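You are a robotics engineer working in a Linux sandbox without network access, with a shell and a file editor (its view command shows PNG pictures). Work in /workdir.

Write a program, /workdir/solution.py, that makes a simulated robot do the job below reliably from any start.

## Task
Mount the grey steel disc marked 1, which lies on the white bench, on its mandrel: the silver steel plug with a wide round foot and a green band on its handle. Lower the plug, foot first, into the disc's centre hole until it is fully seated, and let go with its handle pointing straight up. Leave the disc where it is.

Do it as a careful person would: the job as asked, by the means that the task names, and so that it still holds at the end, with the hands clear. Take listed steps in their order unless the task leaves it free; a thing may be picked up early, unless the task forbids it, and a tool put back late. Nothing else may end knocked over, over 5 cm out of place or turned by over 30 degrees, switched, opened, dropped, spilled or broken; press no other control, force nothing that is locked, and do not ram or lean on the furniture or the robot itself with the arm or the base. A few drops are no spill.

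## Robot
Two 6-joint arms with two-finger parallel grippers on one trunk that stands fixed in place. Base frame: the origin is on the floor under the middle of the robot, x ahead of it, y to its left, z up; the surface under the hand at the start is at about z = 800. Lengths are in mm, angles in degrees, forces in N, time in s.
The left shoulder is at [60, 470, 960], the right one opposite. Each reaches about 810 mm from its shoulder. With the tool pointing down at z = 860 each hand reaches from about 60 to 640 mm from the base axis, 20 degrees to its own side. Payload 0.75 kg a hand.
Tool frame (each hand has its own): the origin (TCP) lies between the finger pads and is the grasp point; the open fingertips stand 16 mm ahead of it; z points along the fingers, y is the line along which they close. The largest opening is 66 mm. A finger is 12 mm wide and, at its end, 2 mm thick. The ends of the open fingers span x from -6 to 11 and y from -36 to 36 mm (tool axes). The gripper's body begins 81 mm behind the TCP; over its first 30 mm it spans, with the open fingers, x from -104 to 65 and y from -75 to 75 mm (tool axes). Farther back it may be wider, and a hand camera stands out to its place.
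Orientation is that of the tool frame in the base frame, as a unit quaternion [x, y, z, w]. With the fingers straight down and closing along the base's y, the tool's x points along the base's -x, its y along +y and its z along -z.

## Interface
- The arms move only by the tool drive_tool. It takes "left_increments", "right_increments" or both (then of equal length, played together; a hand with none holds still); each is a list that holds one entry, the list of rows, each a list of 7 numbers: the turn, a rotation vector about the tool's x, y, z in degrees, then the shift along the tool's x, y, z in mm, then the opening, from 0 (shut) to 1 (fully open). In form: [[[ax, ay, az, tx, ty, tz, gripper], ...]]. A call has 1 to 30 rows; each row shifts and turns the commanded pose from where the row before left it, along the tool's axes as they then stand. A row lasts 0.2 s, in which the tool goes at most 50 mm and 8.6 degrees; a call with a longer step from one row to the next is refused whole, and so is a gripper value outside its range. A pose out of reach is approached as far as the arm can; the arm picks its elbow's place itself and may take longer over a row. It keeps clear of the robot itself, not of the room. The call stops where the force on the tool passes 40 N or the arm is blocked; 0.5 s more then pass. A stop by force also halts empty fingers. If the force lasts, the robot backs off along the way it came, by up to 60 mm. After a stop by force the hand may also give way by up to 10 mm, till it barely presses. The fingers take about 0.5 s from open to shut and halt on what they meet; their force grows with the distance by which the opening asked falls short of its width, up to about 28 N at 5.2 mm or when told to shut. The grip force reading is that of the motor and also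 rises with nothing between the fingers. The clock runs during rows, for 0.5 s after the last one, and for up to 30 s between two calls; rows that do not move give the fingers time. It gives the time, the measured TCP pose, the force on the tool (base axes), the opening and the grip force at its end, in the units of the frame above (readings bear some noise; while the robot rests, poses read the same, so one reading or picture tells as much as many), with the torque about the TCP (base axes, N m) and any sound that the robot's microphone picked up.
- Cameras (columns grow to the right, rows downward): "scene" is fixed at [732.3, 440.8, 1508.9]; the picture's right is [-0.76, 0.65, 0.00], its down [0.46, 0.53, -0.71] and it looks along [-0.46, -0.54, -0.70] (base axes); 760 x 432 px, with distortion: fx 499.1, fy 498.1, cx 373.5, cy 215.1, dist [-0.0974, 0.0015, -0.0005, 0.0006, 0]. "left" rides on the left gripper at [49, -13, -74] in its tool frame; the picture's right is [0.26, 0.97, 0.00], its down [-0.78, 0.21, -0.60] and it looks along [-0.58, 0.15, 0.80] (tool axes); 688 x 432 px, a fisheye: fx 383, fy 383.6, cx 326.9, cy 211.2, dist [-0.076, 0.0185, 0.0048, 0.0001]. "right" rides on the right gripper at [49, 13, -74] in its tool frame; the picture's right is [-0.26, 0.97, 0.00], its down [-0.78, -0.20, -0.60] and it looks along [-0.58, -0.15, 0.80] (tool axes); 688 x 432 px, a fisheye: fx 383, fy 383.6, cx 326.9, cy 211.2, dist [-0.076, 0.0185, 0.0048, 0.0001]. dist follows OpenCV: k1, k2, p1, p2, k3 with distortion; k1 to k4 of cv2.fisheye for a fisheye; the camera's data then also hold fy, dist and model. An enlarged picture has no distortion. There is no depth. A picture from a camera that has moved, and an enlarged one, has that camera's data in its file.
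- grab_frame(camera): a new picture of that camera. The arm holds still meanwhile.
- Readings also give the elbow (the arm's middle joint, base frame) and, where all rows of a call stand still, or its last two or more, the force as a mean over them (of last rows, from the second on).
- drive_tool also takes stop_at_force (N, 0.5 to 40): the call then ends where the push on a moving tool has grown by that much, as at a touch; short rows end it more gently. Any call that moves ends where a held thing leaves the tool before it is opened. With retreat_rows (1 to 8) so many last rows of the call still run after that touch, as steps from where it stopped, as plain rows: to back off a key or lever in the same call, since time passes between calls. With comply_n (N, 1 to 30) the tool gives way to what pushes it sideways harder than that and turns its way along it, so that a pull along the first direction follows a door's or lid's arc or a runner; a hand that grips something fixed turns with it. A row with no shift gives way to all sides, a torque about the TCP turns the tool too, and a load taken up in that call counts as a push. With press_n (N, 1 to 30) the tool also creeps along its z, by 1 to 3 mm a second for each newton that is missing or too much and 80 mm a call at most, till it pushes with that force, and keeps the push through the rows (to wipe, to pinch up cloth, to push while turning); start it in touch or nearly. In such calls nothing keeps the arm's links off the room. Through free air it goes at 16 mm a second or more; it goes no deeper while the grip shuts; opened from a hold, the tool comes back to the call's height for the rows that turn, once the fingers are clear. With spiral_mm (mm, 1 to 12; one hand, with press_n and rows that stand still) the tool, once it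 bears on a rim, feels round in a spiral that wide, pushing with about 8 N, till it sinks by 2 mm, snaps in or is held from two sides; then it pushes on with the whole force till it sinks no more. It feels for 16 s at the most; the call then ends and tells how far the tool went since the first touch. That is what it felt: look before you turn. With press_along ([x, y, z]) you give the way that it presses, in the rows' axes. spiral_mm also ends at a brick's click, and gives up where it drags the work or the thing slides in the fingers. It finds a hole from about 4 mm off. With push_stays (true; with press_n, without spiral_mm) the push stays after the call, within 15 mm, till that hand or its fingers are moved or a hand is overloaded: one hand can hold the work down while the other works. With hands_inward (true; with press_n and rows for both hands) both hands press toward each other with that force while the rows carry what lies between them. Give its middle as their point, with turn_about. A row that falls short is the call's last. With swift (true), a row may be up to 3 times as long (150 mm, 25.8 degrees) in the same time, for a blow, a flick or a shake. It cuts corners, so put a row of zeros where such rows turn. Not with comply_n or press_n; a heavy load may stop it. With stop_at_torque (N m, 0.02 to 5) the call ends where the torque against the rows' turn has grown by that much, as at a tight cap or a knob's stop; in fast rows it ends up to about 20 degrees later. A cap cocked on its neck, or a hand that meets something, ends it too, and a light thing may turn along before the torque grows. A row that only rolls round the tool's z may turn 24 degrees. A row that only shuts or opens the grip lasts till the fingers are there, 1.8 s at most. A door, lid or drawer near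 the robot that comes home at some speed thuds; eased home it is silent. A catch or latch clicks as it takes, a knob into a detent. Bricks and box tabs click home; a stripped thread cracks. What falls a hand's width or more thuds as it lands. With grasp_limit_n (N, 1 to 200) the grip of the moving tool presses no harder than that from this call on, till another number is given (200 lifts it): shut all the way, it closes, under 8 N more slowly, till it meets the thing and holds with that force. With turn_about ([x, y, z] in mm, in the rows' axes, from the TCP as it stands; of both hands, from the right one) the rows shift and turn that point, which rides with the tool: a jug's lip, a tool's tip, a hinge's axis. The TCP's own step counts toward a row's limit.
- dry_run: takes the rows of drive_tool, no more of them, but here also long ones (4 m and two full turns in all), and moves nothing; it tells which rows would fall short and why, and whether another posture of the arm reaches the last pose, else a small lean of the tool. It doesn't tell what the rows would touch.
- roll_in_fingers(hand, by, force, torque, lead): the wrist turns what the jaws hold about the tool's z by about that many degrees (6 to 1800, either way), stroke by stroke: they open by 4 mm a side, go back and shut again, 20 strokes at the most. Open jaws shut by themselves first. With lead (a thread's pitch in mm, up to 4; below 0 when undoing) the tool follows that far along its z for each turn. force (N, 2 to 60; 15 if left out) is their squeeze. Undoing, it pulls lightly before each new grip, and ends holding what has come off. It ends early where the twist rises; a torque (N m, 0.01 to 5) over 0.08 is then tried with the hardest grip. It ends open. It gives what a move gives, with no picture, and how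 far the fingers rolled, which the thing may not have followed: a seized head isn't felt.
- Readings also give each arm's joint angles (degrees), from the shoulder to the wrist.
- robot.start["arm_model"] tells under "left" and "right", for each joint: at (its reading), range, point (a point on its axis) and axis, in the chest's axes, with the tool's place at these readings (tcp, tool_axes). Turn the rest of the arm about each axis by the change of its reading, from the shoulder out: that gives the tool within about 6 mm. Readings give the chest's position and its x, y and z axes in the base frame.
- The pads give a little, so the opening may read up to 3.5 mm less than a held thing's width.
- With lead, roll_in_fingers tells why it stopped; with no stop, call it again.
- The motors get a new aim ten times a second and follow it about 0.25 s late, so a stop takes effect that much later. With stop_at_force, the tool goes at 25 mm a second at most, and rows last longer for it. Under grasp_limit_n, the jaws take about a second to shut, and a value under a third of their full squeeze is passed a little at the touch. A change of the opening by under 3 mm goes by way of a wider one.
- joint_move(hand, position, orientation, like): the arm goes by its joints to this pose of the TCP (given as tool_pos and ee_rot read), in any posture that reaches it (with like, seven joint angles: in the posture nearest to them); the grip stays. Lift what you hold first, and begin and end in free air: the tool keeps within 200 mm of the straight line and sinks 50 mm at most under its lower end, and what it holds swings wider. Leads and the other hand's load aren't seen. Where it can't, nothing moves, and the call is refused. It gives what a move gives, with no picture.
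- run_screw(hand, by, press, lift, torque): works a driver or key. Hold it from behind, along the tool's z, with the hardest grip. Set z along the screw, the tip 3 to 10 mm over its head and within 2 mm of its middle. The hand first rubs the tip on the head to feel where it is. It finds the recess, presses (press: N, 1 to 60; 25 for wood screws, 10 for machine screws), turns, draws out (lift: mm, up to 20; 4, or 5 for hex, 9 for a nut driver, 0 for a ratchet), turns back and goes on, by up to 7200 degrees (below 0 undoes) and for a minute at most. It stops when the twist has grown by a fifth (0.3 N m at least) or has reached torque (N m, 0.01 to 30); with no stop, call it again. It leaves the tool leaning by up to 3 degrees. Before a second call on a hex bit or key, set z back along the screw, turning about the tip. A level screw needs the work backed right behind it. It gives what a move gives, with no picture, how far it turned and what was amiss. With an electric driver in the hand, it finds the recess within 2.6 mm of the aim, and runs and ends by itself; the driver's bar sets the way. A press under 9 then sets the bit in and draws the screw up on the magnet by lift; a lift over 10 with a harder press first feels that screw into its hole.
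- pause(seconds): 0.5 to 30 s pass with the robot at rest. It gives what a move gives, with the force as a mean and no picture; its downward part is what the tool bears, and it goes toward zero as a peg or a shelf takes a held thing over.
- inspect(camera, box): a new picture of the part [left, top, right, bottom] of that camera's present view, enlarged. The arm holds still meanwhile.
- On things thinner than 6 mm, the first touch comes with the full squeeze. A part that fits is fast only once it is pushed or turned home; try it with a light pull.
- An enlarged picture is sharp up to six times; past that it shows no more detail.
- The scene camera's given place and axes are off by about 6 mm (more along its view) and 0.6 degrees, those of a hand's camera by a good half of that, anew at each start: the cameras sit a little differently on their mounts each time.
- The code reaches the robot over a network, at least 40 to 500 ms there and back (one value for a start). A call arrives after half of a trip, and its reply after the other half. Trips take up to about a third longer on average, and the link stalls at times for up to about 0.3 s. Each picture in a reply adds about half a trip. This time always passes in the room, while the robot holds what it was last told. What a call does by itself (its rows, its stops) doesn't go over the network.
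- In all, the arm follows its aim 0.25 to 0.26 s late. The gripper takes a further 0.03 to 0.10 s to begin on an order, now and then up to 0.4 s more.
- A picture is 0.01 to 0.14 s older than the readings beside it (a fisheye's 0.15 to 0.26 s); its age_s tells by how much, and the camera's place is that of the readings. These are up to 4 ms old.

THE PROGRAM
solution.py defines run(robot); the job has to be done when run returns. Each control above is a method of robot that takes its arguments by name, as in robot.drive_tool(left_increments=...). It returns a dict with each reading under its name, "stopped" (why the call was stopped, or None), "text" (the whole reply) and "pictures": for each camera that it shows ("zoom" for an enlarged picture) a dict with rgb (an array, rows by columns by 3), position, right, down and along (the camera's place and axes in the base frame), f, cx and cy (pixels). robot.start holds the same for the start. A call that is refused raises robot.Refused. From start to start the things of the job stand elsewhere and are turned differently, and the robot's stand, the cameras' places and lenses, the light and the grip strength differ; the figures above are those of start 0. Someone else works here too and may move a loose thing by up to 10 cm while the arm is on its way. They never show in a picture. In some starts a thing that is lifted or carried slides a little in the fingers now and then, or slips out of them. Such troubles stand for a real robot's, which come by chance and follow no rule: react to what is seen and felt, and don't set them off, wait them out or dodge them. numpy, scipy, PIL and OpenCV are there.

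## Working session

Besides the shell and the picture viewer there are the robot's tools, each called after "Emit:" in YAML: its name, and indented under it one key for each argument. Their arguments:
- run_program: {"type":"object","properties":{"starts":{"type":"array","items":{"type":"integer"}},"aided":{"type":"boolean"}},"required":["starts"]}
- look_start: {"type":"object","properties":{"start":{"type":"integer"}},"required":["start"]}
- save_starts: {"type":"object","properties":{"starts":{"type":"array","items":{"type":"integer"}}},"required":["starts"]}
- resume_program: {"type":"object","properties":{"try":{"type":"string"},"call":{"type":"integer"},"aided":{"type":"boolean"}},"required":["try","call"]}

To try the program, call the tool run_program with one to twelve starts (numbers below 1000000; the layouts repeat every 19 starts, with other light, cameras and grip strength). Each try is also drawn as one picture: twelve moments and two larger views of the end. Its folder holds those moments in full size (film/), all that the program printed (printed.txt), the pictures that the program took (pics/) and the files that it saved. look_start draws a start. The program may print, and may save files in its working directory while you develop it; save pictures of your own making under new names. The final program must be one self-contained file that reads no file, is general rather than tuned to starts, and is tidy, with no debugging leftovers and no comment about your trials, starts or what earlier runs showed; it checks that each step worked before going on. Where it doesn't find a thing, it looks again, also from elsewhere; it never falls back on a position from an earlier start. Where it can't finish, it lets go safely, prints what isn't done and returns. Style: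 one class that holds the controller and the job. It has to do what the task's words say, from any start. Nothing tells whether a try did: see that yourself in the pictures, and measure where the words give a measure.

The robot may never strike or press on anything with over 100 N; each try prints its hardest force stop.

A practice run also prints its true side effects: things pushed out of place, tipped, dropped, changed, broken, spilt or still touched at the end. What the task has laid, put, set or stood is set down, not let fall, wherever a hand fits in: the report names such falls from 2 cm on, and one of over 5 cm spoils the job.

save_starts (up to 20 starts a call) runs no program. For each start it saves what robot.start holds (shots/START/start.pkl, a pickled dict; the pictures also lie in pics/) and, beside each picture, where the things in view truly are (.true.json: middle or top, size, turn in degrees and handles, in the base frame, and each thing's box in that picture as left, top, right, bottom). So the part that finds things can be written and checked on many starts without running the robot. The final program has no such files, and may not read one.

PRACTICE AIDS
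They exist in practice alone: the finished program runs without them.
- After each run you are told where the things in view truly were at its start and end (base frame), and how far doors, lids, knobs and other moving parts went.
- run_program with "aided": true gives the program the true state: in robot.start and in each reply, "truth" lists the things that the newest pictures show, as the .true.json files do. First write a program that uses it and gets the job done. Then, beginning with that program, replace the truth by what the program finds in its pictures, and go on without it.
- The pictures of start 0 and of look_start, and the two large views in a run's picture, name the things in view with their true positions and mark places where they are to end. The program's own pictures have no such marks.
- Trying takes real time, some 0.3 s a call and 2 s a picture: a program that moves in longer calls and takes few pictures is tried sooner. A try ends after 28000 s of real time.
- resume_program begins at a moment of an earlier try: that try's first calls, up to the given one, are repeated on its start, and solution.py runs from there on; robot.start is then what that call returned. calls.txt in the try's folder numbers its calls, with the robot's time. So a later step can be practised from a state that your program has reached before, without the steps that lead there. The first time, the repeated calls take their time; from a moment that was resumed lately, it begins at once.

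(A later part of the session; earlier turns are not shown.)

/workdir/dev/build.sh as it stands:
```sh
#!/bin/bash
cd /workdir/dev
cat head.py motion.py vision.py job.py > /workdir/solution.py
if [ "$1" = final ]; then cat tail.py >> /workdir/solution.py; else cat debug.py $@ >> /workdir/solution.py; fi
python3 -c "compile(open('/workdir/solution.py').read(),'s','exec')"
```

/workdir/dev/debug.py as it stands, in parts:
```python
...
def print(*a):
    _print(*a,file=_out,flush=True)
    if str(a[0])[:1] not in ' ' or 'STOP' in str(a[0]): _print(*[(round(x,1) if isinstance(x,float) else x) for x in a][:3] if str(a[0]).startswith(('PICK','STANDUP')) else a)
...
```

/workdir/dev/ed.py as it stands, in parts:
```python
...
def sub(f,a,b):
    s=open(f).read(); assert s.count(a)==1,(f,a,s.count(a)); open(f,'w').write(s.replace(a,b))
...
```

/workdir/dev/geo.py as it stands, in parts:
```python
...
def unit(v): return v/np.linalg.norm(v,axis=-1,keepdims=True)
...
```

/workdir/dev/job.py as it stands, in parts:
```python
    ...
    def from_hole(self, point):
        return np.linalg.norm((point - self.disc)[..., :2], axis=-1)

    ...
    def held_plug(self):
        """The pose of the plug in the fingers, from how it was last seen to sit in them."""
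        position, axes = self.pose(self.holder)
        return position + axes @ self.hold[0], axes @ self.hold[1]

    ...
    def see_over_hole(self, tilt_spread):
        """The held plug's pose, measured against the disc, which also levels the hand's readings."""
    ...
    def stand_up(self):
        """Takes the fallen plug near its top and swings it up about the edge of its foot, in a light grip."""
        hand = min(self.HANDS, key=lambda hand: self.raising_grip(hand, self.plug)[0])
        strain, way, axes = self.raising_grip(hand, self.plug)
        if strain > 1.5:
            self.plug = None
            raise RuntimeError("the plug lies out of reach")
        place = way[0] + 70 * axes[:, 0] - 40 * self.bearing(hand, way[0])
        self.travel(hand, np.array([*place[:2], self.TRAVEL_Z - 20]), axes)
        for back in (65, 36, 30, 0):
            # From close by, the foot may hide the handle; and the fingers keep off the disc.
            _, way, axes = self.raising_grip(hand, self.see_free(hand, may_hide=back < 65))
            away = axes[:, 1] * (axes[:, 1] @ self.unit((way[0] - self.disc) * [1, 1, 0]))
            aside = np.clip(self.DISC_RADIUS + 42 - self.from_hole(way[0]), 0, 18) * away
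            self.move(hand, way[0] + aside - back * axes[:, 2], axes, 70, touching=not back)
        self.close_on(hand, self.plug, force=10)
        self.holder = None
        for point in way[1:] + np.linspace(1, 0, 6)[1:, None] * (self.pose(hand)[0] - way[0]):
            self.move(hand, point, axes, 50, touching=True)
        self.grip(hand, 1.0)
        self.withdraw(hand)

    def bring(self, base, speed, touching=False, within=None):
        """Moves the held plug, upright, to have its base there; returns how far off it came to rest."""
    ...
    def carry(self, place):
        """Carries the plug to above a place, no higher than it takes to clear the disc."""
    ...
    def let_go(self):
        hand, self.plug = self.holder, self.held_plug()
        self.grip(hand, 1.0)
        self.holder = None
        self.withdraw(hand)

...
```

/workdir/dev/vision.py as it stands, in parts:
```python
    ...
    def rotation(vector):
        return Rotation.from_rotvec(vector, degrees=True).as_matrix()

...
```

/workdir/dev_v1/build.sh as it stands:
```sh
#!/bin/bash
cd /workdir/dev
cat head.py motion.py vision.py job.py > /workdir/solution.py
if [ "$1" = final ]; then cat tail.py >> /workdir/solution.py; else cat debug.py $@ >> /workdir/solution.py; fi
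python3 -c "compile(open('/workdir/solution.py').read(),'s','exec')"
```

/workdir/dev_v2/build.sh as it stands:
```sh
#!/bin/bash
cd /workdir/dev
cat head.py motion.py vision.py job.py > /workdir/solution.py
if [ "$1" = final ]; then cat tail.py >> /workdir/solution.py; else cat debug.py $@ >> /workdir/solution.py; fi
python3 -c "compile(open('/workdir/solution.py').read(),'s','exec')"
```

Emit:
resume_program:
  try: "025_start204"
  call: 46
  aided: true

```text
start 204: the program ran to its end; ended at 122 s after 34 calls; force stops 0; side effects: none; picture: runs/029_start204/film.png
truly, at the start (base frame, mm): bore plug middle [517.0, -186.0, 857.0], turned -102.0 degrees; bore of disc one top [442.0, 212.0, 800.0], turned 136.0 degrees; steel disc middle [442.0, 212.0, 809.0], turned 169.0 degrees
truly, at the end (base frame, mm): bore plug middle [394.0, 82.0, 857.0], turned -76.0 degrees; bore of disc one top [442.0, 212.0, 800.0], turned 136.0 degrees; steel disc middle [442.0, 212.0, 809.0], turned 169.0 degrees; lot card middle [380.0, -630.0, 800.0]; ink pad middle [500.0, -640.0, 808.0], turned 0.0 degrees
truly, parts that move: demagnetiser switch turns from 8 (shut) to -8 (open) degrees: 8 at the start, 8 to 8 on the way, 8 at the end
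STANDUP (array([387.7,  74.4, 832.7]), array([-0.3, -0.9, -0.2]))
UP
```

```bash
cd /workdir; grep -E "SNAP|grip|STAND|T$" runs/029_start204/dbg.txt | cut -c1-200
```

```text
STANDUP (array([387.7,  74.4, 832.7]), array([-0.3, -0.9, -0.2]))
 c14 t=98.0 mv l [364.5  -2.9 822.1] d=29 err [ 0.2  1.8 -1.3] [ 0.5  0.  -0.3] lead [ 0.1 -0.3 -0.6  0.7 -0.6 -0.4] q3,5=75,53 F[-12.4, 15.2, 3.7] w66.0 T
 c15 grip left 0.0 23.5 15.5 [364.8  -3.2 820.5] twist [0. 0. 0.] 0.0
   SNAP 1 bore=[376.0, 20.0, 821.0]/99 stee=[442.0, 212.0, 809.0]/0 [364.8  -3.2 820.5]
 c17 t=105.1 mv l [355.7 -26.9 851.1] d=40 err [ 1.6  3.8 -5.9] [0.9 0.1 0.2] lead [ 0.2 -3.  -0.9  0.6 -0.  -0. ] q3,5=69,57 F[-4.6, 7.4, -11.2] w23.5 T
   SNAP 2 bore=[369.0, 0.0, 836.0]/80 stee=[442.0, 212.0, 809.0]/0 [357.3 -23.1 845.2]
 c19 t=107.8 mv l [362.5  -8.7 876.7] d=35 err [ -1.1   2.4 -12.3] [ 1.2  0.6 -0.7] lead [-0.1 -3.8  0.3  0.5 -0.3  0.2] q3,5=71,59 F[17.7, -20.8, -9.0] w23.5 T
   SNAP 3 bore=[372.0, 15.0, 849.0]/63 stee=[442.0, 212.0, 809.0]/0 [361.4  -6.3 864.4]
 c21 t=110.6 mv l [372.   16.3 894.2] d=39 err [  0.5   2.4 -12.7] [ 1.1  0.8 -0.6] lead [ 0.1 -4.   0.5  0.3 -0.4  0.3] q3,5=74,61 F[19.1, -19.0, -7.6] w23.5 T
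   SNAP 4 bore=[381.0, 37.0, 859.0]/43 stee=[442.0, 212.0, 809.0]/0 [372.5  18.7 881.5]
 c23 t=113.3 mv l [382.9  45.4 901.5] d=35 err [ -0.2   1.7 -12. ] [ 1.2  0.9 -0.3] lead [-0.1 -3.9  0.5  0.5 -0.4 -0.2] q3,5=78,62 F[17.8, -17.6, -10.0] w23.5 T
   SNAP 5 bore=[389.0, 59.0, 863.0]/21 stee=[442.0, 212.0, 809.0]/0 [382.7  47.1 889.5]
 c25 t=116.1 mv l [394.   75.  897.9] d=31 err [ -2.4   0.9 -11.3] [ 0.9  0.8 -0.5] lead [-0.3 -3.5  0.   0.4 -0.2  0.1] q3,5=82,61 F[18.1, -17.4, -6.9] w23.5 T
   SNAP 6 bore=[395.0, 81.0, 858.0]/1 stee=[442.0, 212.0, 809.0]/0 [391.6  75.9 886.6]
 c27 grip left 1.0 66.2 0.0 [394.   76.  894.6] twist [0. 0. 0.] 0.0
   SNAP 7 bore=[394.0, 82.0, 857.0]/0 stee=[442.0, 212.0, 809.0]/0 [394.   76.  894.6]
```

```bash
cd /workdir/dev; python3 - <<'EOF'
from ed import *
sub('job.py','force=10)','force=16)')
sub('exp6.py','SEED=0','SEED=5')
EOF
./build.sh exp6.py
```

```text
(no output)
```

Emit:
run_program:
  starts: [400,401,402,403,404,405,406,407,408,409,410,411]
  aided: true

```text
start 400: the program ran to its end; ended at 154 s after 85 calls; force stops 0; side effects: none; picture: runs/030_start400/film.png
truly, at the start (base frame, mm): bore plug middle [407.0, 35.0, 857.0], turned -157.0 degrees; bore of disc one top [452.0, 293.0, 800.0], turned -141.0 degrees; steel disc middle [452.0, 293.0, 809.0], turned -108.0 degrees
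truly, at the end (base frame, mm): bore plug middle [452.0, 293.0, 857.0], turned -128.0 degrees; bore of disc one top [452.0, 293.0, 800.0], turned -141.0 degrees; steel disc middle [452.0, 293.0, 809.0], turned -108.0 degrees; lot card middle [380.0, -580.0, 800.0]; ink pad middle [500.0, -590.0, 808.0], turned 0.0 degrees; demagnetiser switch middle [610.0, -561.0, 839.0], turned to 8.0 degrees (shut 8.0, open -8.0); lot card middle [380.0, -740.0, 801.0]
truly, parts that move: demagnetiser switch turns from 8 (shut) to -8 (open) degrees: 8 at the start, 8 to 8 on the way, 8 at the end
PICK left 24.1
TOPPLE 1 [ 0. -1.  0.]
Trouble: toppled.
STANDUP (array([409.5, 319.2, 855. ]), array([-0. , -1. , -0.2]))
PICK left 20.0
SEAT
The foot is 0.1 mm above the bottom, 0.3 mm off centre, leaning 0.7 degrees.
Done: the plug is seated in the disc marked 1.

start 401: the program ran to its end; ended at 149 s after 76 calls; force stops 0; side effects: none; picture: runs/030_start401/film.png
truly, at the start (base frame, mm): bore plug middle [387.0, 9.0, 857.0], turned -124.0 degrees; bore of disc one top [558.0, 245.0, 800.0], turned -115.0 degrees; steel disc middle [558.0, 245.0, 809.0], turned -82.0 degrees
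truly, at the end (base frame, mm): bore plug middle [558.0, 245.0, 857.0], turned -93.0 degrees; bore of disc one top [558.0, 245.0, 800.0], turned -115.0 degrees; lot card middle [330.0, -630.0, 800.0]; steel disc middle [558.0, 245.0, 809.0], turned -82.0 degrees; ink pad middle [450.0, -640.0, 808.0], turned 0.0 degrees; demagnetiser switch middle [559.0, -611.0, 839.0], turned to 8.0 degrees (shut 8.0, open -8.0)
truly, parts that move: demagnetiser switch turns from 8 (shut) to -8 (open) degrees: 8 at the start, 8 to 8 on the way, 8 at the end
PICK left 38.8
TOPPLE 0 [ 0.1 -1.   0. ]
Trouble: toppled.
STANDUP (array([409.5, -32.6, 829.9]), array([ 0.4, -0.9, -0.2]))
PICK left 40.5
SEAT
The foot is 0.6 mm above the bottom, 0.5 mm off centre, leaning 0.4 degrees.
Done: the plug is seated in the disc marked 1.

start 402: the program ran to its end; ended at 91 s after 64 calls; force stops 0; side effects: none; picture: runs/030_start402/film.png
truly, at the start (base frame, mm): bore plug middle [452.0, -60.0, 857.0], turned -46.0 degrees; bore of disc one top [423.0, 244.0, 800.0], turned -162.0 degrees; steel disc middle [423.0, 244.0, 809.0], turned -129.0 degrees
truly, at the end (base frame, mm): bore plug middle [748.0, 247.0, 821.0], turned 76.0 degrees; bore of disc one top [423.0, 244.0, 800.0], turned -162.0 degrees; steel disc middle [423.0, 244.0, 809.0], turned -129.0 degrees; lot card middle [380.0, -630.0, 800.0]; ink pad middle [500.0, -640.0, 808.0], turned 0.0 degrees; demagnetiser switch middle [609.0, -611.0, 839.0], turned to 8.0 degrees (shut 8.0, open -8.0)
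truly, parts that move: demagnetiser switch turns from 8 (shut) to -8 (open) degrees: 8 at the start, 8 to 8 on the way, 8 at the end
PICK right 39.1
HANDOVER
PICK left 24.3
TOPPLE 1 [1. 0. 0.]
Trouble: toppled.
STANDUP (array([809.2, 248.6, 824.2]), array([-1. ,  0. , -0.2]))
Trouble: the plug lies out of reach.
STANDUP (array([811.7, 248.2, 823. ]), array([-1. ,  0. , -0.2]))
Trouble: the plug lies out of reach.
STANDUP (array([810.5, 248.2, 823.6]), array([-1. ,  0. , -0.2]))
Trouble: the plug lies out of reach.
STANDUP (array([807.9, 248.5, 825. ]), array([-1. ,  0. , -0.2]))
Trouble: the plug lies out of reach.
STANDUP (array([811.4, 248.1, 823.2]), array([-1. ,  0. , -0.2]))
Trouble: the plug lies out of reach.
STANDUP (array([810.9, 248. , 823.5]), array([-1. ,  0. , -0.2]))
Trouble: the plug lies out of reach.
STANDUP (array([814.8, 247.4, 821.5]), array([-1. ,  0. , -0.2]))
Trouble: the plug lies out of reach.
Not done: the plug is not seated in the disc marked 1.

start 403: the program ran to its end; ended at 156 s after 99 calls; force stops 0; side effects: none; picture: runs/030_start403/film.png
truly, at the start (base frame, mm): bore plug middle [445.0, -142.0, 857.0], turned 140.0 degrees; bore of disc one top [521.0, 309.0, 800.0], turned -5.0 degrees; steel disc middle [521.0, 309.0, 809.0], turned 28.0 degrees
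truly, at the end (base frame, mm): bore plug middle [521.0, 309.0, 857.0], turned -163.0 degrees; bore of disc one top [521.0, 309.0, 800.0], turned -5.0 degrees; steel disc middle [521.0, 309.0, 809.0], turned 28.0 degrees; lot card middle [330.0, -630.0, 800.0]; ink pad middle [450.0, -640.0, 808.0], turned 0.0 degrees
truly, parts that move: demagnetiser switch turns from 8 (shut) to -8 (open) degrees: 8 at the start, 8 to 8 on the way, 8 at the end
PICK right 33.7
HANDOVER
PICK left 24.1
TOPPLE 0 [-0.1  1.   0. ]
Trouble: toppled.
STANDUP (array([336.6,  59.1, 814.8]), array([-0.2,  1. , -0.2]))
PICK left 20.0
SEAT
The foot is 0.6 mm above the bottom, 0.4 mm off centre, leaning 0.2 degrees.
Done: the plug is seated in the disc marked 1.

start 404: the program ran to its end; ended at 475 s after 290 calls; force stops 0; side effects: plug gauge on the floor; picture: runs/030_start404/film.png
truly, at the start (base frame, mm): bore plug middle [595.0, -98.0, 857.0], turned 98.0 degrees; bore of disc one top [461.0, 95.0, 800.0], turned 108.0 degrees; lot card middle [380.0, -680.0, 800.0]; lot card middle [380.0, -840.0, 801.0]; rubber stamp middle [480.0, -850.0, 837.0], turned -90.0 degrees; ink pad middle [500.0, -690.0, 808.0], turned 0.0 degrees; steel disc middle [461.0, 95.0, 809.0], turned 141.0 degrees; demagnetiser switch middle [609.0, -661.0, 839.0], turned to 8.0 degrees (shut 8.0, open -8.0); demagnetiser start key middle [609.0, -814.0, 840.0], slid to -0.0 (shut 0.0, open 4.0); lot letter wheel middle [553.0, -1050.0, 926.0], turned to -60.0 degrees (shut -60.0, open 60.0); press ram middle [582.0, -1050.0, 956.0], slid to 0.0 (shut 0.0, open 45.0)
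truly, at the end (base frame, mm): bore plug middle [160.0, -334.0, 21.0], turned -107.0 degrees; bore of disc one top [461.0, 95.0, 800.0], turned 108.0 degrees; lot card middle [380.0, -680.0, 800.0]; steel disc middle [461.0, 95.0, 809.0], turned 141.0 degrees
truly, parts that move: demagnetiser switch turns from 8 (shut) to -8 (open) degrees: 8 at the start, 8 to 8 on the way, 8 at the end; demagnetiser start key slides from 0 (shut) to 4 (open) mm: -0 at the start, -0 to -0 on the way, -0 at the end; lot letter wheel turns from -60 (shut) to 60 (open) degrees: -60 at the start, -60 to -60 on the way, -60 at the end; press ram slides from 0 (shut) to 45 (open) mm: 0 at the start, 0 to 0 on the way, 0 at the end
PICK right 35
HANDOVER
PICK left 37.6
TOPPLE 1 [-1. -0.  0.]
Trouble: toppled.
Trouble: the plug is not to be seen.
Trouble: the plug is not to be seen.
Trouble: the plug is not to be seen.
Trouble: the plug is not to be seen.
Trouble: the plug is not to be seen.
Trouble: the plug is not to be seen.
Trouble: the plug is not to be seen.
Not done: the plug is not seated in the disc marked 1.

start 405: the program ran to its end; ended at 169 s after 106 calls; force stops 0; side effects: none; picture: runs/030_start405/film.png
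truly, at the start (base frame, mm): bore plug middle [581.0, 5.0, 857.0], turned -21.0 degrees; bore of disc one top [394.0, 197.0, 800.0], turned 103.0 degrees; lot card middle [330.0, -630.0, 800.0]; ink pad middle [450.0, -640.0, 808.0], turned 0.0 degrees; rubber stamp middle [430.0, -800.0, 837.0], turned -90.0 degrees; steel disc middle [394.0, 197.0, 809.0], turned 136.0 degrees; lot card middle [330.0, -790.0, 801.0]; demagnetiser switch middle [559.0, -611.0, 839.0], turned to 8.0 degrees (shut 8.0, open -8.0); demagnetiser start key middle [559.0, -764.0, 840.0], slid to -0.0 (shut 0.0, open 4.0); lot letter wheel middle [503.0, -1000.0, 926.0], turned to -60.0 degrees (shut -60.0, open 60.0); demagnetiser middle [675.0, -696.0, 845.0], turned -90.0 degrees; press ram middle [532.0, -1000.0, 956.0], slid to 0.0 (shut 0.0, open 45.0); press lever middle [533.0, -1058.0, 1189.0], turned to -0.0 degrees (shut 0.0, open 100.0)
truly, at the end (base frame, mm): bore plug middle [394.0, 197.0, 857.0], turned 43.0 degrees; bore of disc one top [394.0, 197.0, 800.0], turned 103.0 degrees; steel disc middle [394.0, 197.0, 809.0], turned 136.0 degrees; lot card middle [330.0, -630.0, 800.0]; ink pad middle [450.0, -640.0, 808.0], turned 0.0 degrees; demagnetiser switch middle [559.0, -611.0, 839.0], turned to 8.0 degrees (shut 8.0, open -8.0)
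truly, parts that move: demagnetiser switch turns from 8 (shut) to -8 (open) degrees: 8 at the start, 8 to 8 on the way, 8 at the end; demagnetiser start key slides from 0 (shut) to 4 (open) mm: -0 at the start, -0 to -0 on the way, -0 at the end; lot letter wheel turns from -60 (shut) to 60 (open) degrees: -60 at the start, -60 to -60 on the way, -60 at the end; press ram slides from 0 (shut) to 45 (open) mm: 0 at the start, 0 to 0 on the way, 0 at the end; press lever turns from 0 (shut) to 100 (open) degrees: -0 at the start, -0 to -0 on the way, -0 at the end
PICK right 60
HANDOVER
PICK left 24.9
TOPPLE 1 [0. 1. 0.]
Trouble: toppled.
STANDUP (array([395.1, 182.5, 818.1]), array([0.6, 0.8, 0.1]))
PICK left 20.0
SEAT
The foot is 0.5 mm above the bottom, 0.3 mm off centre, leaning 0.3 degrees.
Done: the plug is seated in the disc marked 1.

start 406: the program ran to its end; ended at 187 s after 100 calls; force stops 0; side effects: none; picture: runs/030_start406/film.png
truly, at the start (base frame, mm): bore plug middle [577.0, -106.0, 857.0], turned -52.0 degrees; bore of disc one top [395.0, 137.0, 800.0], turned -46.0 degrees; steel disc middle [395.0, 137.0, 809.0], turned -13.0 degrees
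truly, at the end (base frame, mm): bore plug middle [395.0, 137.0, 857.0], turned -7.0 degrees; bore of disc one top [395.0, 137.0, 800.0], turned -46.0 degrees; steel disc middle [395.0, 137.0, 809.0], turned -13.0 degrees; lot card middle [330.0, -680.0, 800.0]; ink pad middle [450.0, -690.0, 808.0], turned 0.0 degrees
truly, parts that move: demagnetiser switch turns from 8 (shut) to -8 (open) degrees: 8 at the start, 8 to 8 on the way, 8 at the end
PICK right 35
HANDOVER
PICK left 33.8
TOPPLE 1 [0.9 0.4 0. ]
Trouble: toppled.
STANDUP (array([394. , 149.4, 824.4]), array([ 0.4, -0.9,  0.1]))
PICK left 20.0
SEAT
The foot is 0.6 mm above the bottom, 0.6 mm off centre, leaning 0.2 degrees.
Done: the plug is seated in the disc marked 1.

start 407: the program ran to its end; ended at 235 s after 120 calls; force stops 0; side effects: none; picture: runs/030_start407/film.png
truly, at the start (base frame, mm): bore plug middle [411.0, -5.0, 857.0], turned -50.0 degrees; bore of disc one top [422.0, 164.0, 800.0], turned 41.0 degrees; steel disc middle [422.0, 164.0, 809.0], turned 74.0 degrees
truly, at the end (base frame, mm): bore plug middle [422.0, 164.0, 857.0], turned -32.0 degrees; bore of disc one top [422.0, 164.0, 800.0], turned 41.0 degrees; steel disc middle [422.0, 164.0, 809.0], turned 74.0 degrees; lot card middle [330.0, -630.0, 800.0]; ink pad middle [450.0, -640.0, 808.0], turned 0.0 degrees
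truly, parts that move: demagnetiser switch turns from 8 (shut) to -8 (open) degrees: 8 at the start, 8 to 8 on the way, 8 at the end
PICK right 38.9
HANDOVER
PICK left 23.5
TOPPLE 1 [0.6 0.8 0. ]
Trouble: toppled.
STANDUP (array([413.5, 224.2, 853.7]), array([ 0.7,  0.7, -0.4]))
PICK left 20.0
SEAT
The foot is 0.5 mm above the bottom, 0.5 mm off centre, leaning 0.2 degrees.
Done: the plug is seated in the disc marked 1.

start 408: the program ran to its end; ended at 174 s after 97 calls; force stops 0; side effects: none; picture: runs/030_start408/film.png
truly, at the start (base frame, mm): bore plug middle [501.0, -97.0, 857.0], turned 122.0 degrees; bore of disc one top [529.0, 136.0, 800.0], turned 45.0 degrees; steel disc middle [529.0, 136.0, 809.0], turned 78.0 degrees
truly, at the end (base frame, mm): bore plug middle [529.0, 136.0, 857.0], turned 166.0 degrees; bore of disc one top [529.0, 136.0, 800.0], turned 45.0 degrees; lot card middle [380.0, -630.0, 800.0]; ink pad middle [500.0, -640.0, 808.0], turned 0.0 degrees; steel disc middle [529.0, 136.0, 809.0], turned 78.0 degrees; demagnetiser switch middle [609.0, -611.0, 839.0], turned to 8.0 degrees (shut 8.0, open -8.0)
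truly, parts that move: demagnetiser switch turns from 8 (shut) to -8 (open) degrees: 8 at the start, 8 to 8 on the way, 8 at the end
PICK right 25
HANDOVER
PICK left 38.4
TOPPLE 0 [-0.2  1.   0. ]
Trouble: toppled.
STANDUP (array([380.7,  82.6, 823.9]), array([-0.3,  1. , -0.2]))
PICK left 38.4
SEAT
The foot is 0.4 mm above the bottom, 0.4 mm off centre, leaning 0.3 degrees.
Done: the plug is seated in the disc marked 1.

start 409: the program ran to its end; ended at 744 s after 375 calls; force stops 0; side effects: plug gauge on the floor; picture: runs/030_start409/film.png
truly, at the start (base frame, mm): bore plug middle [479.0, -217.0, 857.0], turned -111.0 degrees; bore of disc one top [509.0, 85.0, 800.0], turned -75.0 degrees; steel disc middle [509.0, 85.0, 809.0], turned -42.0 degrees
truly, at the end (base frame, mm): bore plug middle [347.0, 78.0, 57.0], turned -105.0 degrees; bore of disc one top [509.0, 85.0, 800.0], turned -75.0 degrees; lot card middle [330.0, -680.0, 800.0]; ink pad middle [450.0, -690.0, 808.0], turned 0.0 degrees; demagnetiser switch middle [560.0, -661.0, 839.0], turned to 8.0 degrees (shut 8.0, open -8.0); steel disc middle [509.0, 85.0, 809.0], turned -42.0 degrees
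truly, parts that move: demagnetiser switch turns from 8 (shut) to -8 (open) degrees: 8 at the start, 8 to 8 on the way, 8 at the end
PICK right 24.7
HANDOVER
PICK left 42.0
TOPPLE 0 [ 0.5 -0.9  0. ]
Trouble: toppled.
STANDUP (array([362.2, -37.3, 823.8]), array([ 0.6, -0.8, -0.2]))
STANDUP (array([316. ,  -9.4, 823.3]), array([ 0.6, -0.8, -0.2]))
STANDUP (array([296. ,  24.1, 826.6]), array([ 0.6, -0.8, -0.2]))
Trouble: the plug is not to be seen.
Trouble: the plug is not to be seen.
Trouble: the plug is not to be seen.
Trouble: the plug is not to be seen.
Trouble: the plug is not to be seen.
Trouble: the plug is not to be seen.
Trouble: the plug is not to be seen.
Trouble: the plug is not to be seen.
Not done: the plug is not seated in the disc marked 1.

start 410: the program ran to its end; ended at 161 s after 99 calls; force stops 0; side effects: none; picture: runs/030_start410/film.png
truly, at the start (base frame, mm): bore plug middle [560.0, -102.0, 857.0], turned 103.0 degrees; bore of disc one top [497.0, 179.0, 800.0], turned -103.0 degrees; rubber stamp middle [430.0, -750.0, 837.0], turned -90.0 degrees; lot card middle [330.0, -740.0, 801.0]; lot card middle [330.0, -580.0, 800.0]; ink pad middle [450.0, -590.0, 808.0], turned 0.0 degrees; press ram middle [532.0, -950.0, 956.0], slid to 0.0 (shut 0.0, open 45.0); demagnetiser start key middle [559.0, -714.0, 840.0], slid to -0.0 (shut 0.0, open 4.0); steel disc middle [497.0, 179.0, 809.0], turned -70.0 degrees; press lever middle [534.0, -1008.0, 1189.0], turned to -0.0 degrees (shut 0.0, open 100.0); demagnetiser middle [675.0, -646.0, 845.0], turned -90.0 degrees
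truly, at the end (base frame, mm): bore plug middle [497.0, 179.0, 857.0], turned 137.0 degrees; bore of disc one top [497.0, 179.0, 800.0], turned -103.0 degrees; lot card middle [330.0, -580.0, 800.0]; ink pad middle [450.0, -590.0, 808.0], turned 0.0 degrees; steel disc middle [497.0, 179.0, 809.0], turned -70.0 degrees; demagnetiser switch middle [560.0, -561.0, 839.0], turned to 8.0 degrees (shut 8.0, open -8.0); lot card middle [330.0, -740.0, 801.0]
truly, parts that move: press ram slides from 0 (shut) to 45 (open) mm: 0 at the start, 0 to 0 on the way, 0 at the end; demagnetiser start key slides from 0 (shut) to 4 (open) mm: -0 at the start, -0 to -0 on the way, -0 at the end; press lever turns from 0 (shut) to 100 (open) degrees: -0 at the start, -0 to -0 on the way, -0 at the end; demagnetiser switch turns from 8 (shut) to -8 (open) degrees: 8 at the start, 8 to 8 on the way, 8 at the end
PICK right 30
HANDOVER
PICK left 24.8
TOPPLE 0 [0.8 0.7 0. ]
Trouble: toppled.
STANDUP (array([387.3,  23.1, 817. ]), array([0.7, 0.7, 0. ]))
PICK left 28.6
SEAT
The foot is 0.7 mm above the bottom, 0.5 mm off centre, leaning 0.3 degrees.
Done: the plug is seated in the disc marked 1.

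start 411: the program ran to its end; ended at 175 s after 94 calls; force stops 0; side effects: none; picture: runs/030_start411/film.png
truly, at the start (base frame, mm): bore plug middle [360.0, -47.0, 857.0], turned 15.0 degrees; bore of disc one top [414.0, 180.0, 800.0], turned 45.0 degrees; steel disc middle [414.0, 180.0, 809.0], turned 78.0 degrees
truly, at the end (base frame, mm): bore plug middle [414.0, 180.0, 857.0], turned 39.0 degrees; bore of disc one top [414.0, 180.0, 800.0], turned 45.0 degrees; steel disc middle [414.0, 180.0, 809.0], turned 78.0 degrees; lot card middle [330.0, -680.0, 800.0]; ink pad middle [450.0, -690.0, 808.0], turned 0.0 degrees
truly, parts that move: demagnetiser switch turns from 8 (shut) to -8 (open) degrees: 8 at the start, 8 to 8 on the way, 8 at the end
PICK right 24.7
HANDOVER
PICK left 26.7
TOPPLE 0 [ 1.  -0.2  0. ]
Trouble: toppled.
STANDUP (array([367.7, -24.2, 825.6]), array([ 0.9, -0.5, -0.2]))
PICK left 22.7
SEAT
The foot is 0.9 mm above the bottom, 0.8 mm off centre, leaning 0.3 degrees.
Done: the plug is seated in the disc marked 1.
```

```bash
cd /workdir; grep -A19 STANDUP runs/030_start409/dbg.txt | grep -v "^--" | cut -c1-210 | head -62
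```

```text
STANDUP (array([362.2, -37.3, 823.8]), array([ 0.6, -0.8, -0.2]))
 c46 t=90.1 mv l [ 300.1  390.  1070. ] d=412 err [ 0.   1.4 -2.7] [ 0.1 -0.2 -0.2] lead [-0.  -0.8 -0.5  0.   0.7  0.1] q3,5=109,91 F[10.6, -4.7, 3.8] w65.7 
 c47 t=95.6 mv r [ 433.6 -183.4  960. ] d=273 err [-1.2 -0.9 -2.4] [ 0.  -0.1  0.1] lead [ 0.2  0.2 -1.5  0.2  0.7  0.1] q3,5=77,82 F[-17.0, -10.2, -3.9] w65.7 
   plug v14_c48.jpg (array([381. , -41.6, 816.8]), array([ 38.1, -42.3]), '161/0.87') bore=[411.0, -76.0, 821.0]/99 stee=[509.0, 85.0, 809.0]/0 cpu 0.1 
 c49 t=99.4 mv r [ 455.2 -124.1  871.8] d=107 err [ 0.8  1.2 -1.4] [-0.   0.1 -0.2] lead [ 0.1 -0.3 -0.8  0.1 -0.1 -0. ] q3,5=67,76 F[-16.4, -13.0, 2.0] w65.7 
   plug v15_c50.jpg (array([379.1, -38.5, 818.8]), array([ 38.1, -42.3]), '147/0.80') bore=[411.0, -76.0, 821.0]/99 stee=[864.0, -289.0, 828.0]/0 cpu 0.1 
 c51 t=101.7 mv r [ 450.1 -117.4  844.4] d=27 err [-1.6 -1.  -4.6] [-0.5  0.4  0. ] lead [-0.2 -0.5  0.1  0.4 -0.  -0.4] q3,5=68,74 F[5.5, 3.3, 4.6] w65.7 
   plug v16_c52.jpg (array([377.3, -37.8, 816.9]), array([ 38.3, -42.1]), '150/0.83') bore=[411.0, -76.0, 821.0]/99 stee=[864.0, -289.0, 828.0]/0 cpu 0.1 
 c53 t=103.7 mv r [ 446.9 -114.3  837.4] d=5 err [ 0.4 -1.  -0.6] [-0.2  0.1  0.3] lead [ 0.2 -0.6  0.5  0.5 -0.5 -0.2] q3,5=68,74 F[2.4, 0.3, 4.6] w65.7 
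   plug v17_c54.jpg (array([377.5, -37.7, 817. ]), array([ 38.3, -42.2]), '149/0.82') bore=[411.0, -76.0, 821.0]/99 stee=[509.0, 85.0, 809.0]/0 cpu 0.1 
 c55 t=106.6 mv r [ 437.7 -103.9  811. ] d=30 err [ 0.2 -0.8  0.9] [-0.1  0.   0.3] lead [ 0.2 -0.4  0.5  0.4 -0.5 -0.2] q3,5=70,70 F[3.8, 1.2, 5.5] w65.7 T
 c56 grip right 0.0 23.5 16.8 [ 437.1 -104.1  810.8] twist [-1.7  1.3  0.8] -5.0
 c57 t=113.6 mv r [430.  -96.1 839.7] d=31 err [ -0.4  -3.6 -10.7] [-1.2  0.8 -0. ] lead [ 0.3 -3.7  0.5  0.6 -0.1 -0. ] q3,5=70,72 F[17.4, 10.1, -10.9] w23.5 T
 c58 t=116.3 mv r [416.9 -81.5 863.4] d=41 err [ 0.1 -2.4 -9.1] [-1.   0.5  0.3] lead [ 0.2 -3.6 -0.6  0.7 -0.1  0.3] q3,5=69,73 F[-1.0, -0.5, -13.6] w23.5 T
 c59 t=118.7 mv r [399.2 -61.9 879.3] d=38 err [-1.  -1.8 -7.1] [-0.7  0.3  0.3] lead [ 0.1 -3.1 -1.2  0.5  0.1  0.5] q3,5=70,73 F[1.1, -1.8, -8.8] w23.5 T
 c60 t=121.1 mv r [379.1 -39.6 885.6] d=34 err [ 2.4 -1.7 -4.7] [-0.5 -0.1  0.1] lead [ 0.4 -3.2 -0.6  0.6 -0.2  0.4] q3,5=69,73 F[3.9, 1.6, -9.1] w23.5 T
 c61 t=123.6 mv r [358.7 -17.  881.7] d=33 err [ 1.7 -4.1  0.2] [-0.4 -0.2 -0.2] lead [ 0.5 -2.1 -0.3  0.6 -0.   0.3] q3,5=70,71 F[16.2, 12.5, 0.0] w23.5 T
 c62 grip right 1.0 65.6 0.0 [356.9 -18.5 882.6] twist [-1.7  1.3  0.8] -5.0
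 c63 t=128.4 mv r [329.4 -60.3 980. ] d=109 err [ 0.4 -0.4 -4. ] [-0.1  0.2 -0.4] lead [-0.  -2.5 -0.2 -0.1  0.6  0.3] q3,5=77,78 F[10.7, 12.9, -2.2] w65.6 
   plug v18_c65.jpg (array([316. ,  -9.4, 823.3]), array([ 34.5, -44.9]), '153/0.82') bore=[363.0, -49.0, 821.0]/99 stee=[509.0, 85.0, 809.0]/0 cpu 0.3 
STANDUP (array([316. ,  -9.4, 823.3]), array([ 0.6, -0.8, -0.2]))
 c66 t=132.2 mv r [ 386.5 -164.9  960. ] d=120 err [-0.6 -0.2  0. ] [-0.1  0.1 -0.2] lead [-0.1 -2.2 -0.1 -0.  -0.2 -0. ] q3,5=86,76 F[15.3, 12.2, 2.0] w65.6 
   plug v19_c67.jpg (array([333.4, -11.7, 819.3]), array([ 36.1, -43.9]), '161/0.87') bore=[363.0, -49.0, 821.0]/99 stee=[509.0, 85.0, 809.0]/0 cpu 0.1 
 c68 t=136.1 mv r [403.9 -97.5 873.5] d=111 err [-0.1  0.7  3.4] [ 0.2 -0.3  0.1] lead [ 0.1 -0.1 -0.9  0.2 -0.2 -0.3] q3,5=77,69 F[-13.3, -11.5, 2.3] w65.6 
   plug v20_c69.jpg (array([332.9, -10.4, 819.2]), array([ 36. , -44.1]), '154/0.84') bore=[363.0, -49.0, 821.0]/99 stee=[509.0, 85.0, 809.0]/0 cpu 0.1 
 c70 t=139.0 mv r [396.9 -88.7 846.7] d=32 err [ 0.6 -2.4  0. ] [-0.1  0.3  0.1] lead [ 0.4 -0.2 -0.1  0.2 -0.5  0. ] q3,5=79,65 F[-2.5, -3.3, 4.6] w65.6 
   plug v21_c71.jpg (array([331.4,  -9.5, 819.7]), array([ 36.2, -43.9]), '147/0.80') bore=[363.0, -49.0, 821.0]/99 stee=[509.0, 85.0, 809.0]/0 cpu 0.1 
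 c72 t=141.1 mv r [394.4 -86.  841.7] d=8 err [0.  0.4 1.6] [ 0.1 -0.1  0.1] lead [ 0.3 -0.1 -0.   0.2 -0.1  0.3] q3,5=79,64 F[4.0, 2.5, 5.9] w65.6 
   plug v22_c73.jpg (array([331.7,  -9.3, 820. ]), array([ 36.2, -44. ]), '147/0.81') bore=[363.0, -49.0, 821.0]/99 stee=[509.0, 85.0, 809.0]/0 cpu 0.1 
 c74 t=144.0 mv r [388.1 -77.9 813.8] d=31 err [-1.3  0.1  0.7] [-0.1 -0.   0.2] lead [ 0.2  0.  -0.2  0.3 -0.1 -0.3] q3,5=80,60 F[0.0, -0.8, 4.7] w65.6 T
 c75 grip right 0.0 23.3 16.7 [386.6 -77.6 813.8] twist [-1.7  1.3  0.8] -5.0
 c76 t=150.8 mv r [380.1 -69.4 842.8] d=31 err [-0.  -2.3 -6.9] [-1.   0.3 -0.1] lead [ 0.3 -3.3 -0.8  0.6 -0.  -0.3] q3,5=79,63 F[0.8, -0.5, -13.8] w23.4 T
 c77 t=153.3 mv r [368.  -54.3 866.6] d=37 err [ 0.9 -1.7 -7.2] [-0.6  0.2  0.2] lead [ 0.4 -3.4 -0.8  0.4  0.2  0.4] q3,5=77,65 F[4.7, 3.5, -12.8] w23.4 T
 c78 t=155.7 mv r [351.5 -34.  882.6] d=36 err [ 1.9 -1.9 -4.1] [-0.7 -0.1 -0.2] lead [ 0.4 -3.  -0.8  0.6  0.1 -0.1] q3,5=75,67 F[0.0, -0.2, -11.4] w23.4 T
 c79 t=158.1 mv r [332.7 -10.7 888.9] d=34 err [ 0.5 -1.5 -0.8] [-0.3 -0.1 -0.2] lead [ 0.3 -0.1 -1.1  0.5  0.1 -0. ] q3,5=72,68 F[-13.6, -18.1, -2.5] w23.4 T
 c80 t=160.5 mv r [313.5  12.8 885. ] d=32 err [ 5.2 -1.8  5.7] [ 0.2 -0.4 -0.3] lead [ 0.8  0.2 -0.4  0.3 -0.6  0.2] q3,5=69,67 F[-8.5, -18.2, 5.0] w23.4 T
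 c81 grip right 1.0 65.8 0.0 [314.2  14.7 885.9] twist [-1.7  1.3  0.8] -5.0
 c82 t=165.4 mv r [291.  -29.6 980. ] d=107 err [ 0.  -0.8 -0.2] [ 0.5 -0.3 -0.3] lead [-0.1 -1.9 -1.  -0.1  1.   0.4] q3,5=77,74 F[11.9, 17.6, 0.5] w65.8 
   plug v23_c84.jpg (array([296. ,  24.1, 826.6]), array([ 35.5, -44. ]), '141/0.75') bore=[343.0, -17.0, 821.0]/99 stee=[509.0, 85.0, 809.0]/0 cpu 0.3 
STANDUP (array([296. ,  24.1, 826.6]), array([ 0.6, -0.8, -0.2]))
 c85 t=172.2 mv r [ 300.1 -390.  1070. ] d=371 err [ 2.1  1.4 -0.4] [-0.2  0.   0. ] lead [-0.4 -1.6 -0.6  0.1  0.2  0. ] q3,5=108,91 F[2.5, 2.3, -9.2] w65.8 
 c86 t=175.7 mv l [288.6  43.6 960. ] d=367 err [ 0.4  1.4 -2.4] [ 0.4 -0.   0.1] lead [ 0.1 -0.4 -0.8  0.1 -0.1 -0.4] q3,5=92,56 F[-5.6, 14.0, -2.0] w65.7 
   plug v24_c87.jpg (array([315.6,  26.6, 831. ]), array([ 34.9, -44.7]), '138/0.86') bore=[343.0, -17.0, 821.0]/99 stee=[509.0, 85.0, 809.0]/0 cpu 0.1 
 c88 t=179.7 mv l [354.6 -23.4 882.8] d=121 err [-1.4  0.2 -2. ] [ 0.2 -0.2 -0.5] lead [-0.2 -0.3 -1.2  0.3  0.4 -0. ] q3,5=72,53 F[-11.4, 18.2, -2.3] w65.7 
   plug v25_c89.jpg (array([313.4,  27.9, 829.4]), array([ 34.8, -44.7]), '117/0.80') bore=[343.0, -17.0, 821.0]/99 stee=[509.0, 85.0, 809.0]/0 cpu 0.1 
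 c90 t=182.5 mv l [358.5 -29.9 853.9] d=28 err [0.5 0.1 0.9] [-0.5 -0.2  0.1] lead [-0.1 -0.  -1.5  0.   0.5  0.1] q3,5=71,50 F[-6.2, 9.2, 4.5] w65.7 
   plug v26_c91.jpg (array([313. ,  27.8, 829.4]), array([ 34.7, -44.8]), '107/0.83') bore=[343.0, -17.0, 821.0]/99 stee=[509.0, 85.0, 809.0]/0 cpu 0.1 
 c92 t=184.6 mv l [359.2 -31.7 848.1] d=7 err [ 0.8  0.7 -1. ] [-0.  -0.2  0. ] lead [-0.  -0.1 -1.6  0.2  0.4 -0.4] q3,5=70,50 F[-9.6, 18.2, 1.5] w65.7 
   plug v27_c93.jpg (array([313. ,  27.7, 829.8]), array([ 34.7, -44.8]), '108/0.88') bore=[343.0, -17.0, 821.0]/99 stee=[509.0, 85.0, 809.0]/0 cpu 0.1 
 c94 t=187.5 mv l [365.4 -39.9 820.2] d=29 err [ 0.9 -1.5  2.1] [-0.3 -0.3  0.1] lead [-0.2 -0.  -1.2  0.2 -0.  -0.4] q3,5=67,49 F[-11.6, 20.1, 5.1] w65.7 T
 c95 grip left 0.0 23.7 14.4 [370.1 -41.1 821.6] twist [ 1.5 -1.8 -1.3] 5.0
 c96 t=194.3 mv l [363.1 -33.1 851.3] d=32 err [ 0.7  1.  -8.2] [0.3 0.3 0.1] lead [ 0.2 -3.2 -0.3  0.   0.5  0. ] q3,5=69,51 F[12.5, -21.1, -7.8] w23.6 T
 c97 t=196.8 mv l [350.3 -17.5 875.9] d=38 err [ 0.4  1.7 -8. ] [0.5 0.5 0.3] lead [ 0.2 -3.  -0.4 -0.2  0.2  0.2] q3,5=74,51 F[12.5, -20.1, -6.8] w23.0 T
 c98 t=199.2 mv l [333.    3.8 892.5] d=36 err [ 1.3  0.8 -7.6] [0.6 0.3 0.3] lead [ 0.2 -3.1 -0.1 -0.  -0.1  0. ] q3,5=82,50 F[11.4, -17.9, -7.5] w23.0 T
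 c99 t=201.7 mv l [313.2  28.4 899.1] d=35 err [ 2.4  0.4 -0.2] [-0.3 -0.3  0.1] lead [ 0.3 -2.  -0.5 -0.   0.4  0.3] q3,5=91,47 F[10.8, -15.8, -2.5] w22.9 T
 c100 t=204.1 mv l [293.1  53.4 894.9] d=34 err [ 2.6 -1.9  6.7] [-0.8 -0.6  0.2] lead [ 0.1 -1.4  0.1  0.2 -0.2  0. ] q3,5=99,44 F[6.4, -11.8, 4.0] w22.5 T
 c101 grip left 1.0 65.9 0.1 [295.   51.8 901.2] twist [ 1.5 -1.8 -1.3] 5.0
 c102 t=208.5 mv l [295.   51.8 980. ] d=79 err [ 2.3 -3.5  1.3] [-0.1 -0.3  0.2] lead [-0.2 -2.5 -0.4  0.5 -0.2 -0.7] q3,5=90,58 F[0.3, 1.2, -9.7] w65.9 
   plug v28_c104.jpg None bore=[347.0, 78.0, 57.0]/0 stee=[509.0, 85.0, 809.0]/0 cpu 0.0 []
```

```bash
cd /workdir/dev; python3 - <<'EOF'
from ed import *
sub('job.py','force=16)','force=10)')
EOF
cat > exp10.py <<'EOF'

class Exp(Dev):
    toppled=False
    def seat(self):
        if self.toppled: return super().seat()
        self.toppled=True
        rng=np.random.default_rng(int(abs(self.robot.start['left_tool_pos'][0])*10)+SEED)
        hand=self.holder; base=self.held_plug()[0]
        d=self.rotation(rng.uniform(-35,35)*self.UP)@self.unit((base-self.disc)*[1,1,0])
        if d[0]<-0.45: d=self.unit(np.array([-0.45,np.sign(d[1])*0.9,0]))
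        self.carry(self.disc+d*rng.uniform(92,110))
        self.see_over_hole(2.0)
        self.bring(self.disc+d*rng.uniform(100,114)+31*self.UP,40,within=2)
        print('TOPPLE',self.held_plug()[0],self.from_hole(self.held_plug()[0]))
        self.let_go(); self.plug=None
        raise RuntimeError('toppled')
Dev=Exp
SEED=1
EOF
./build.sh exp10.py
```

```text
(no output)
```

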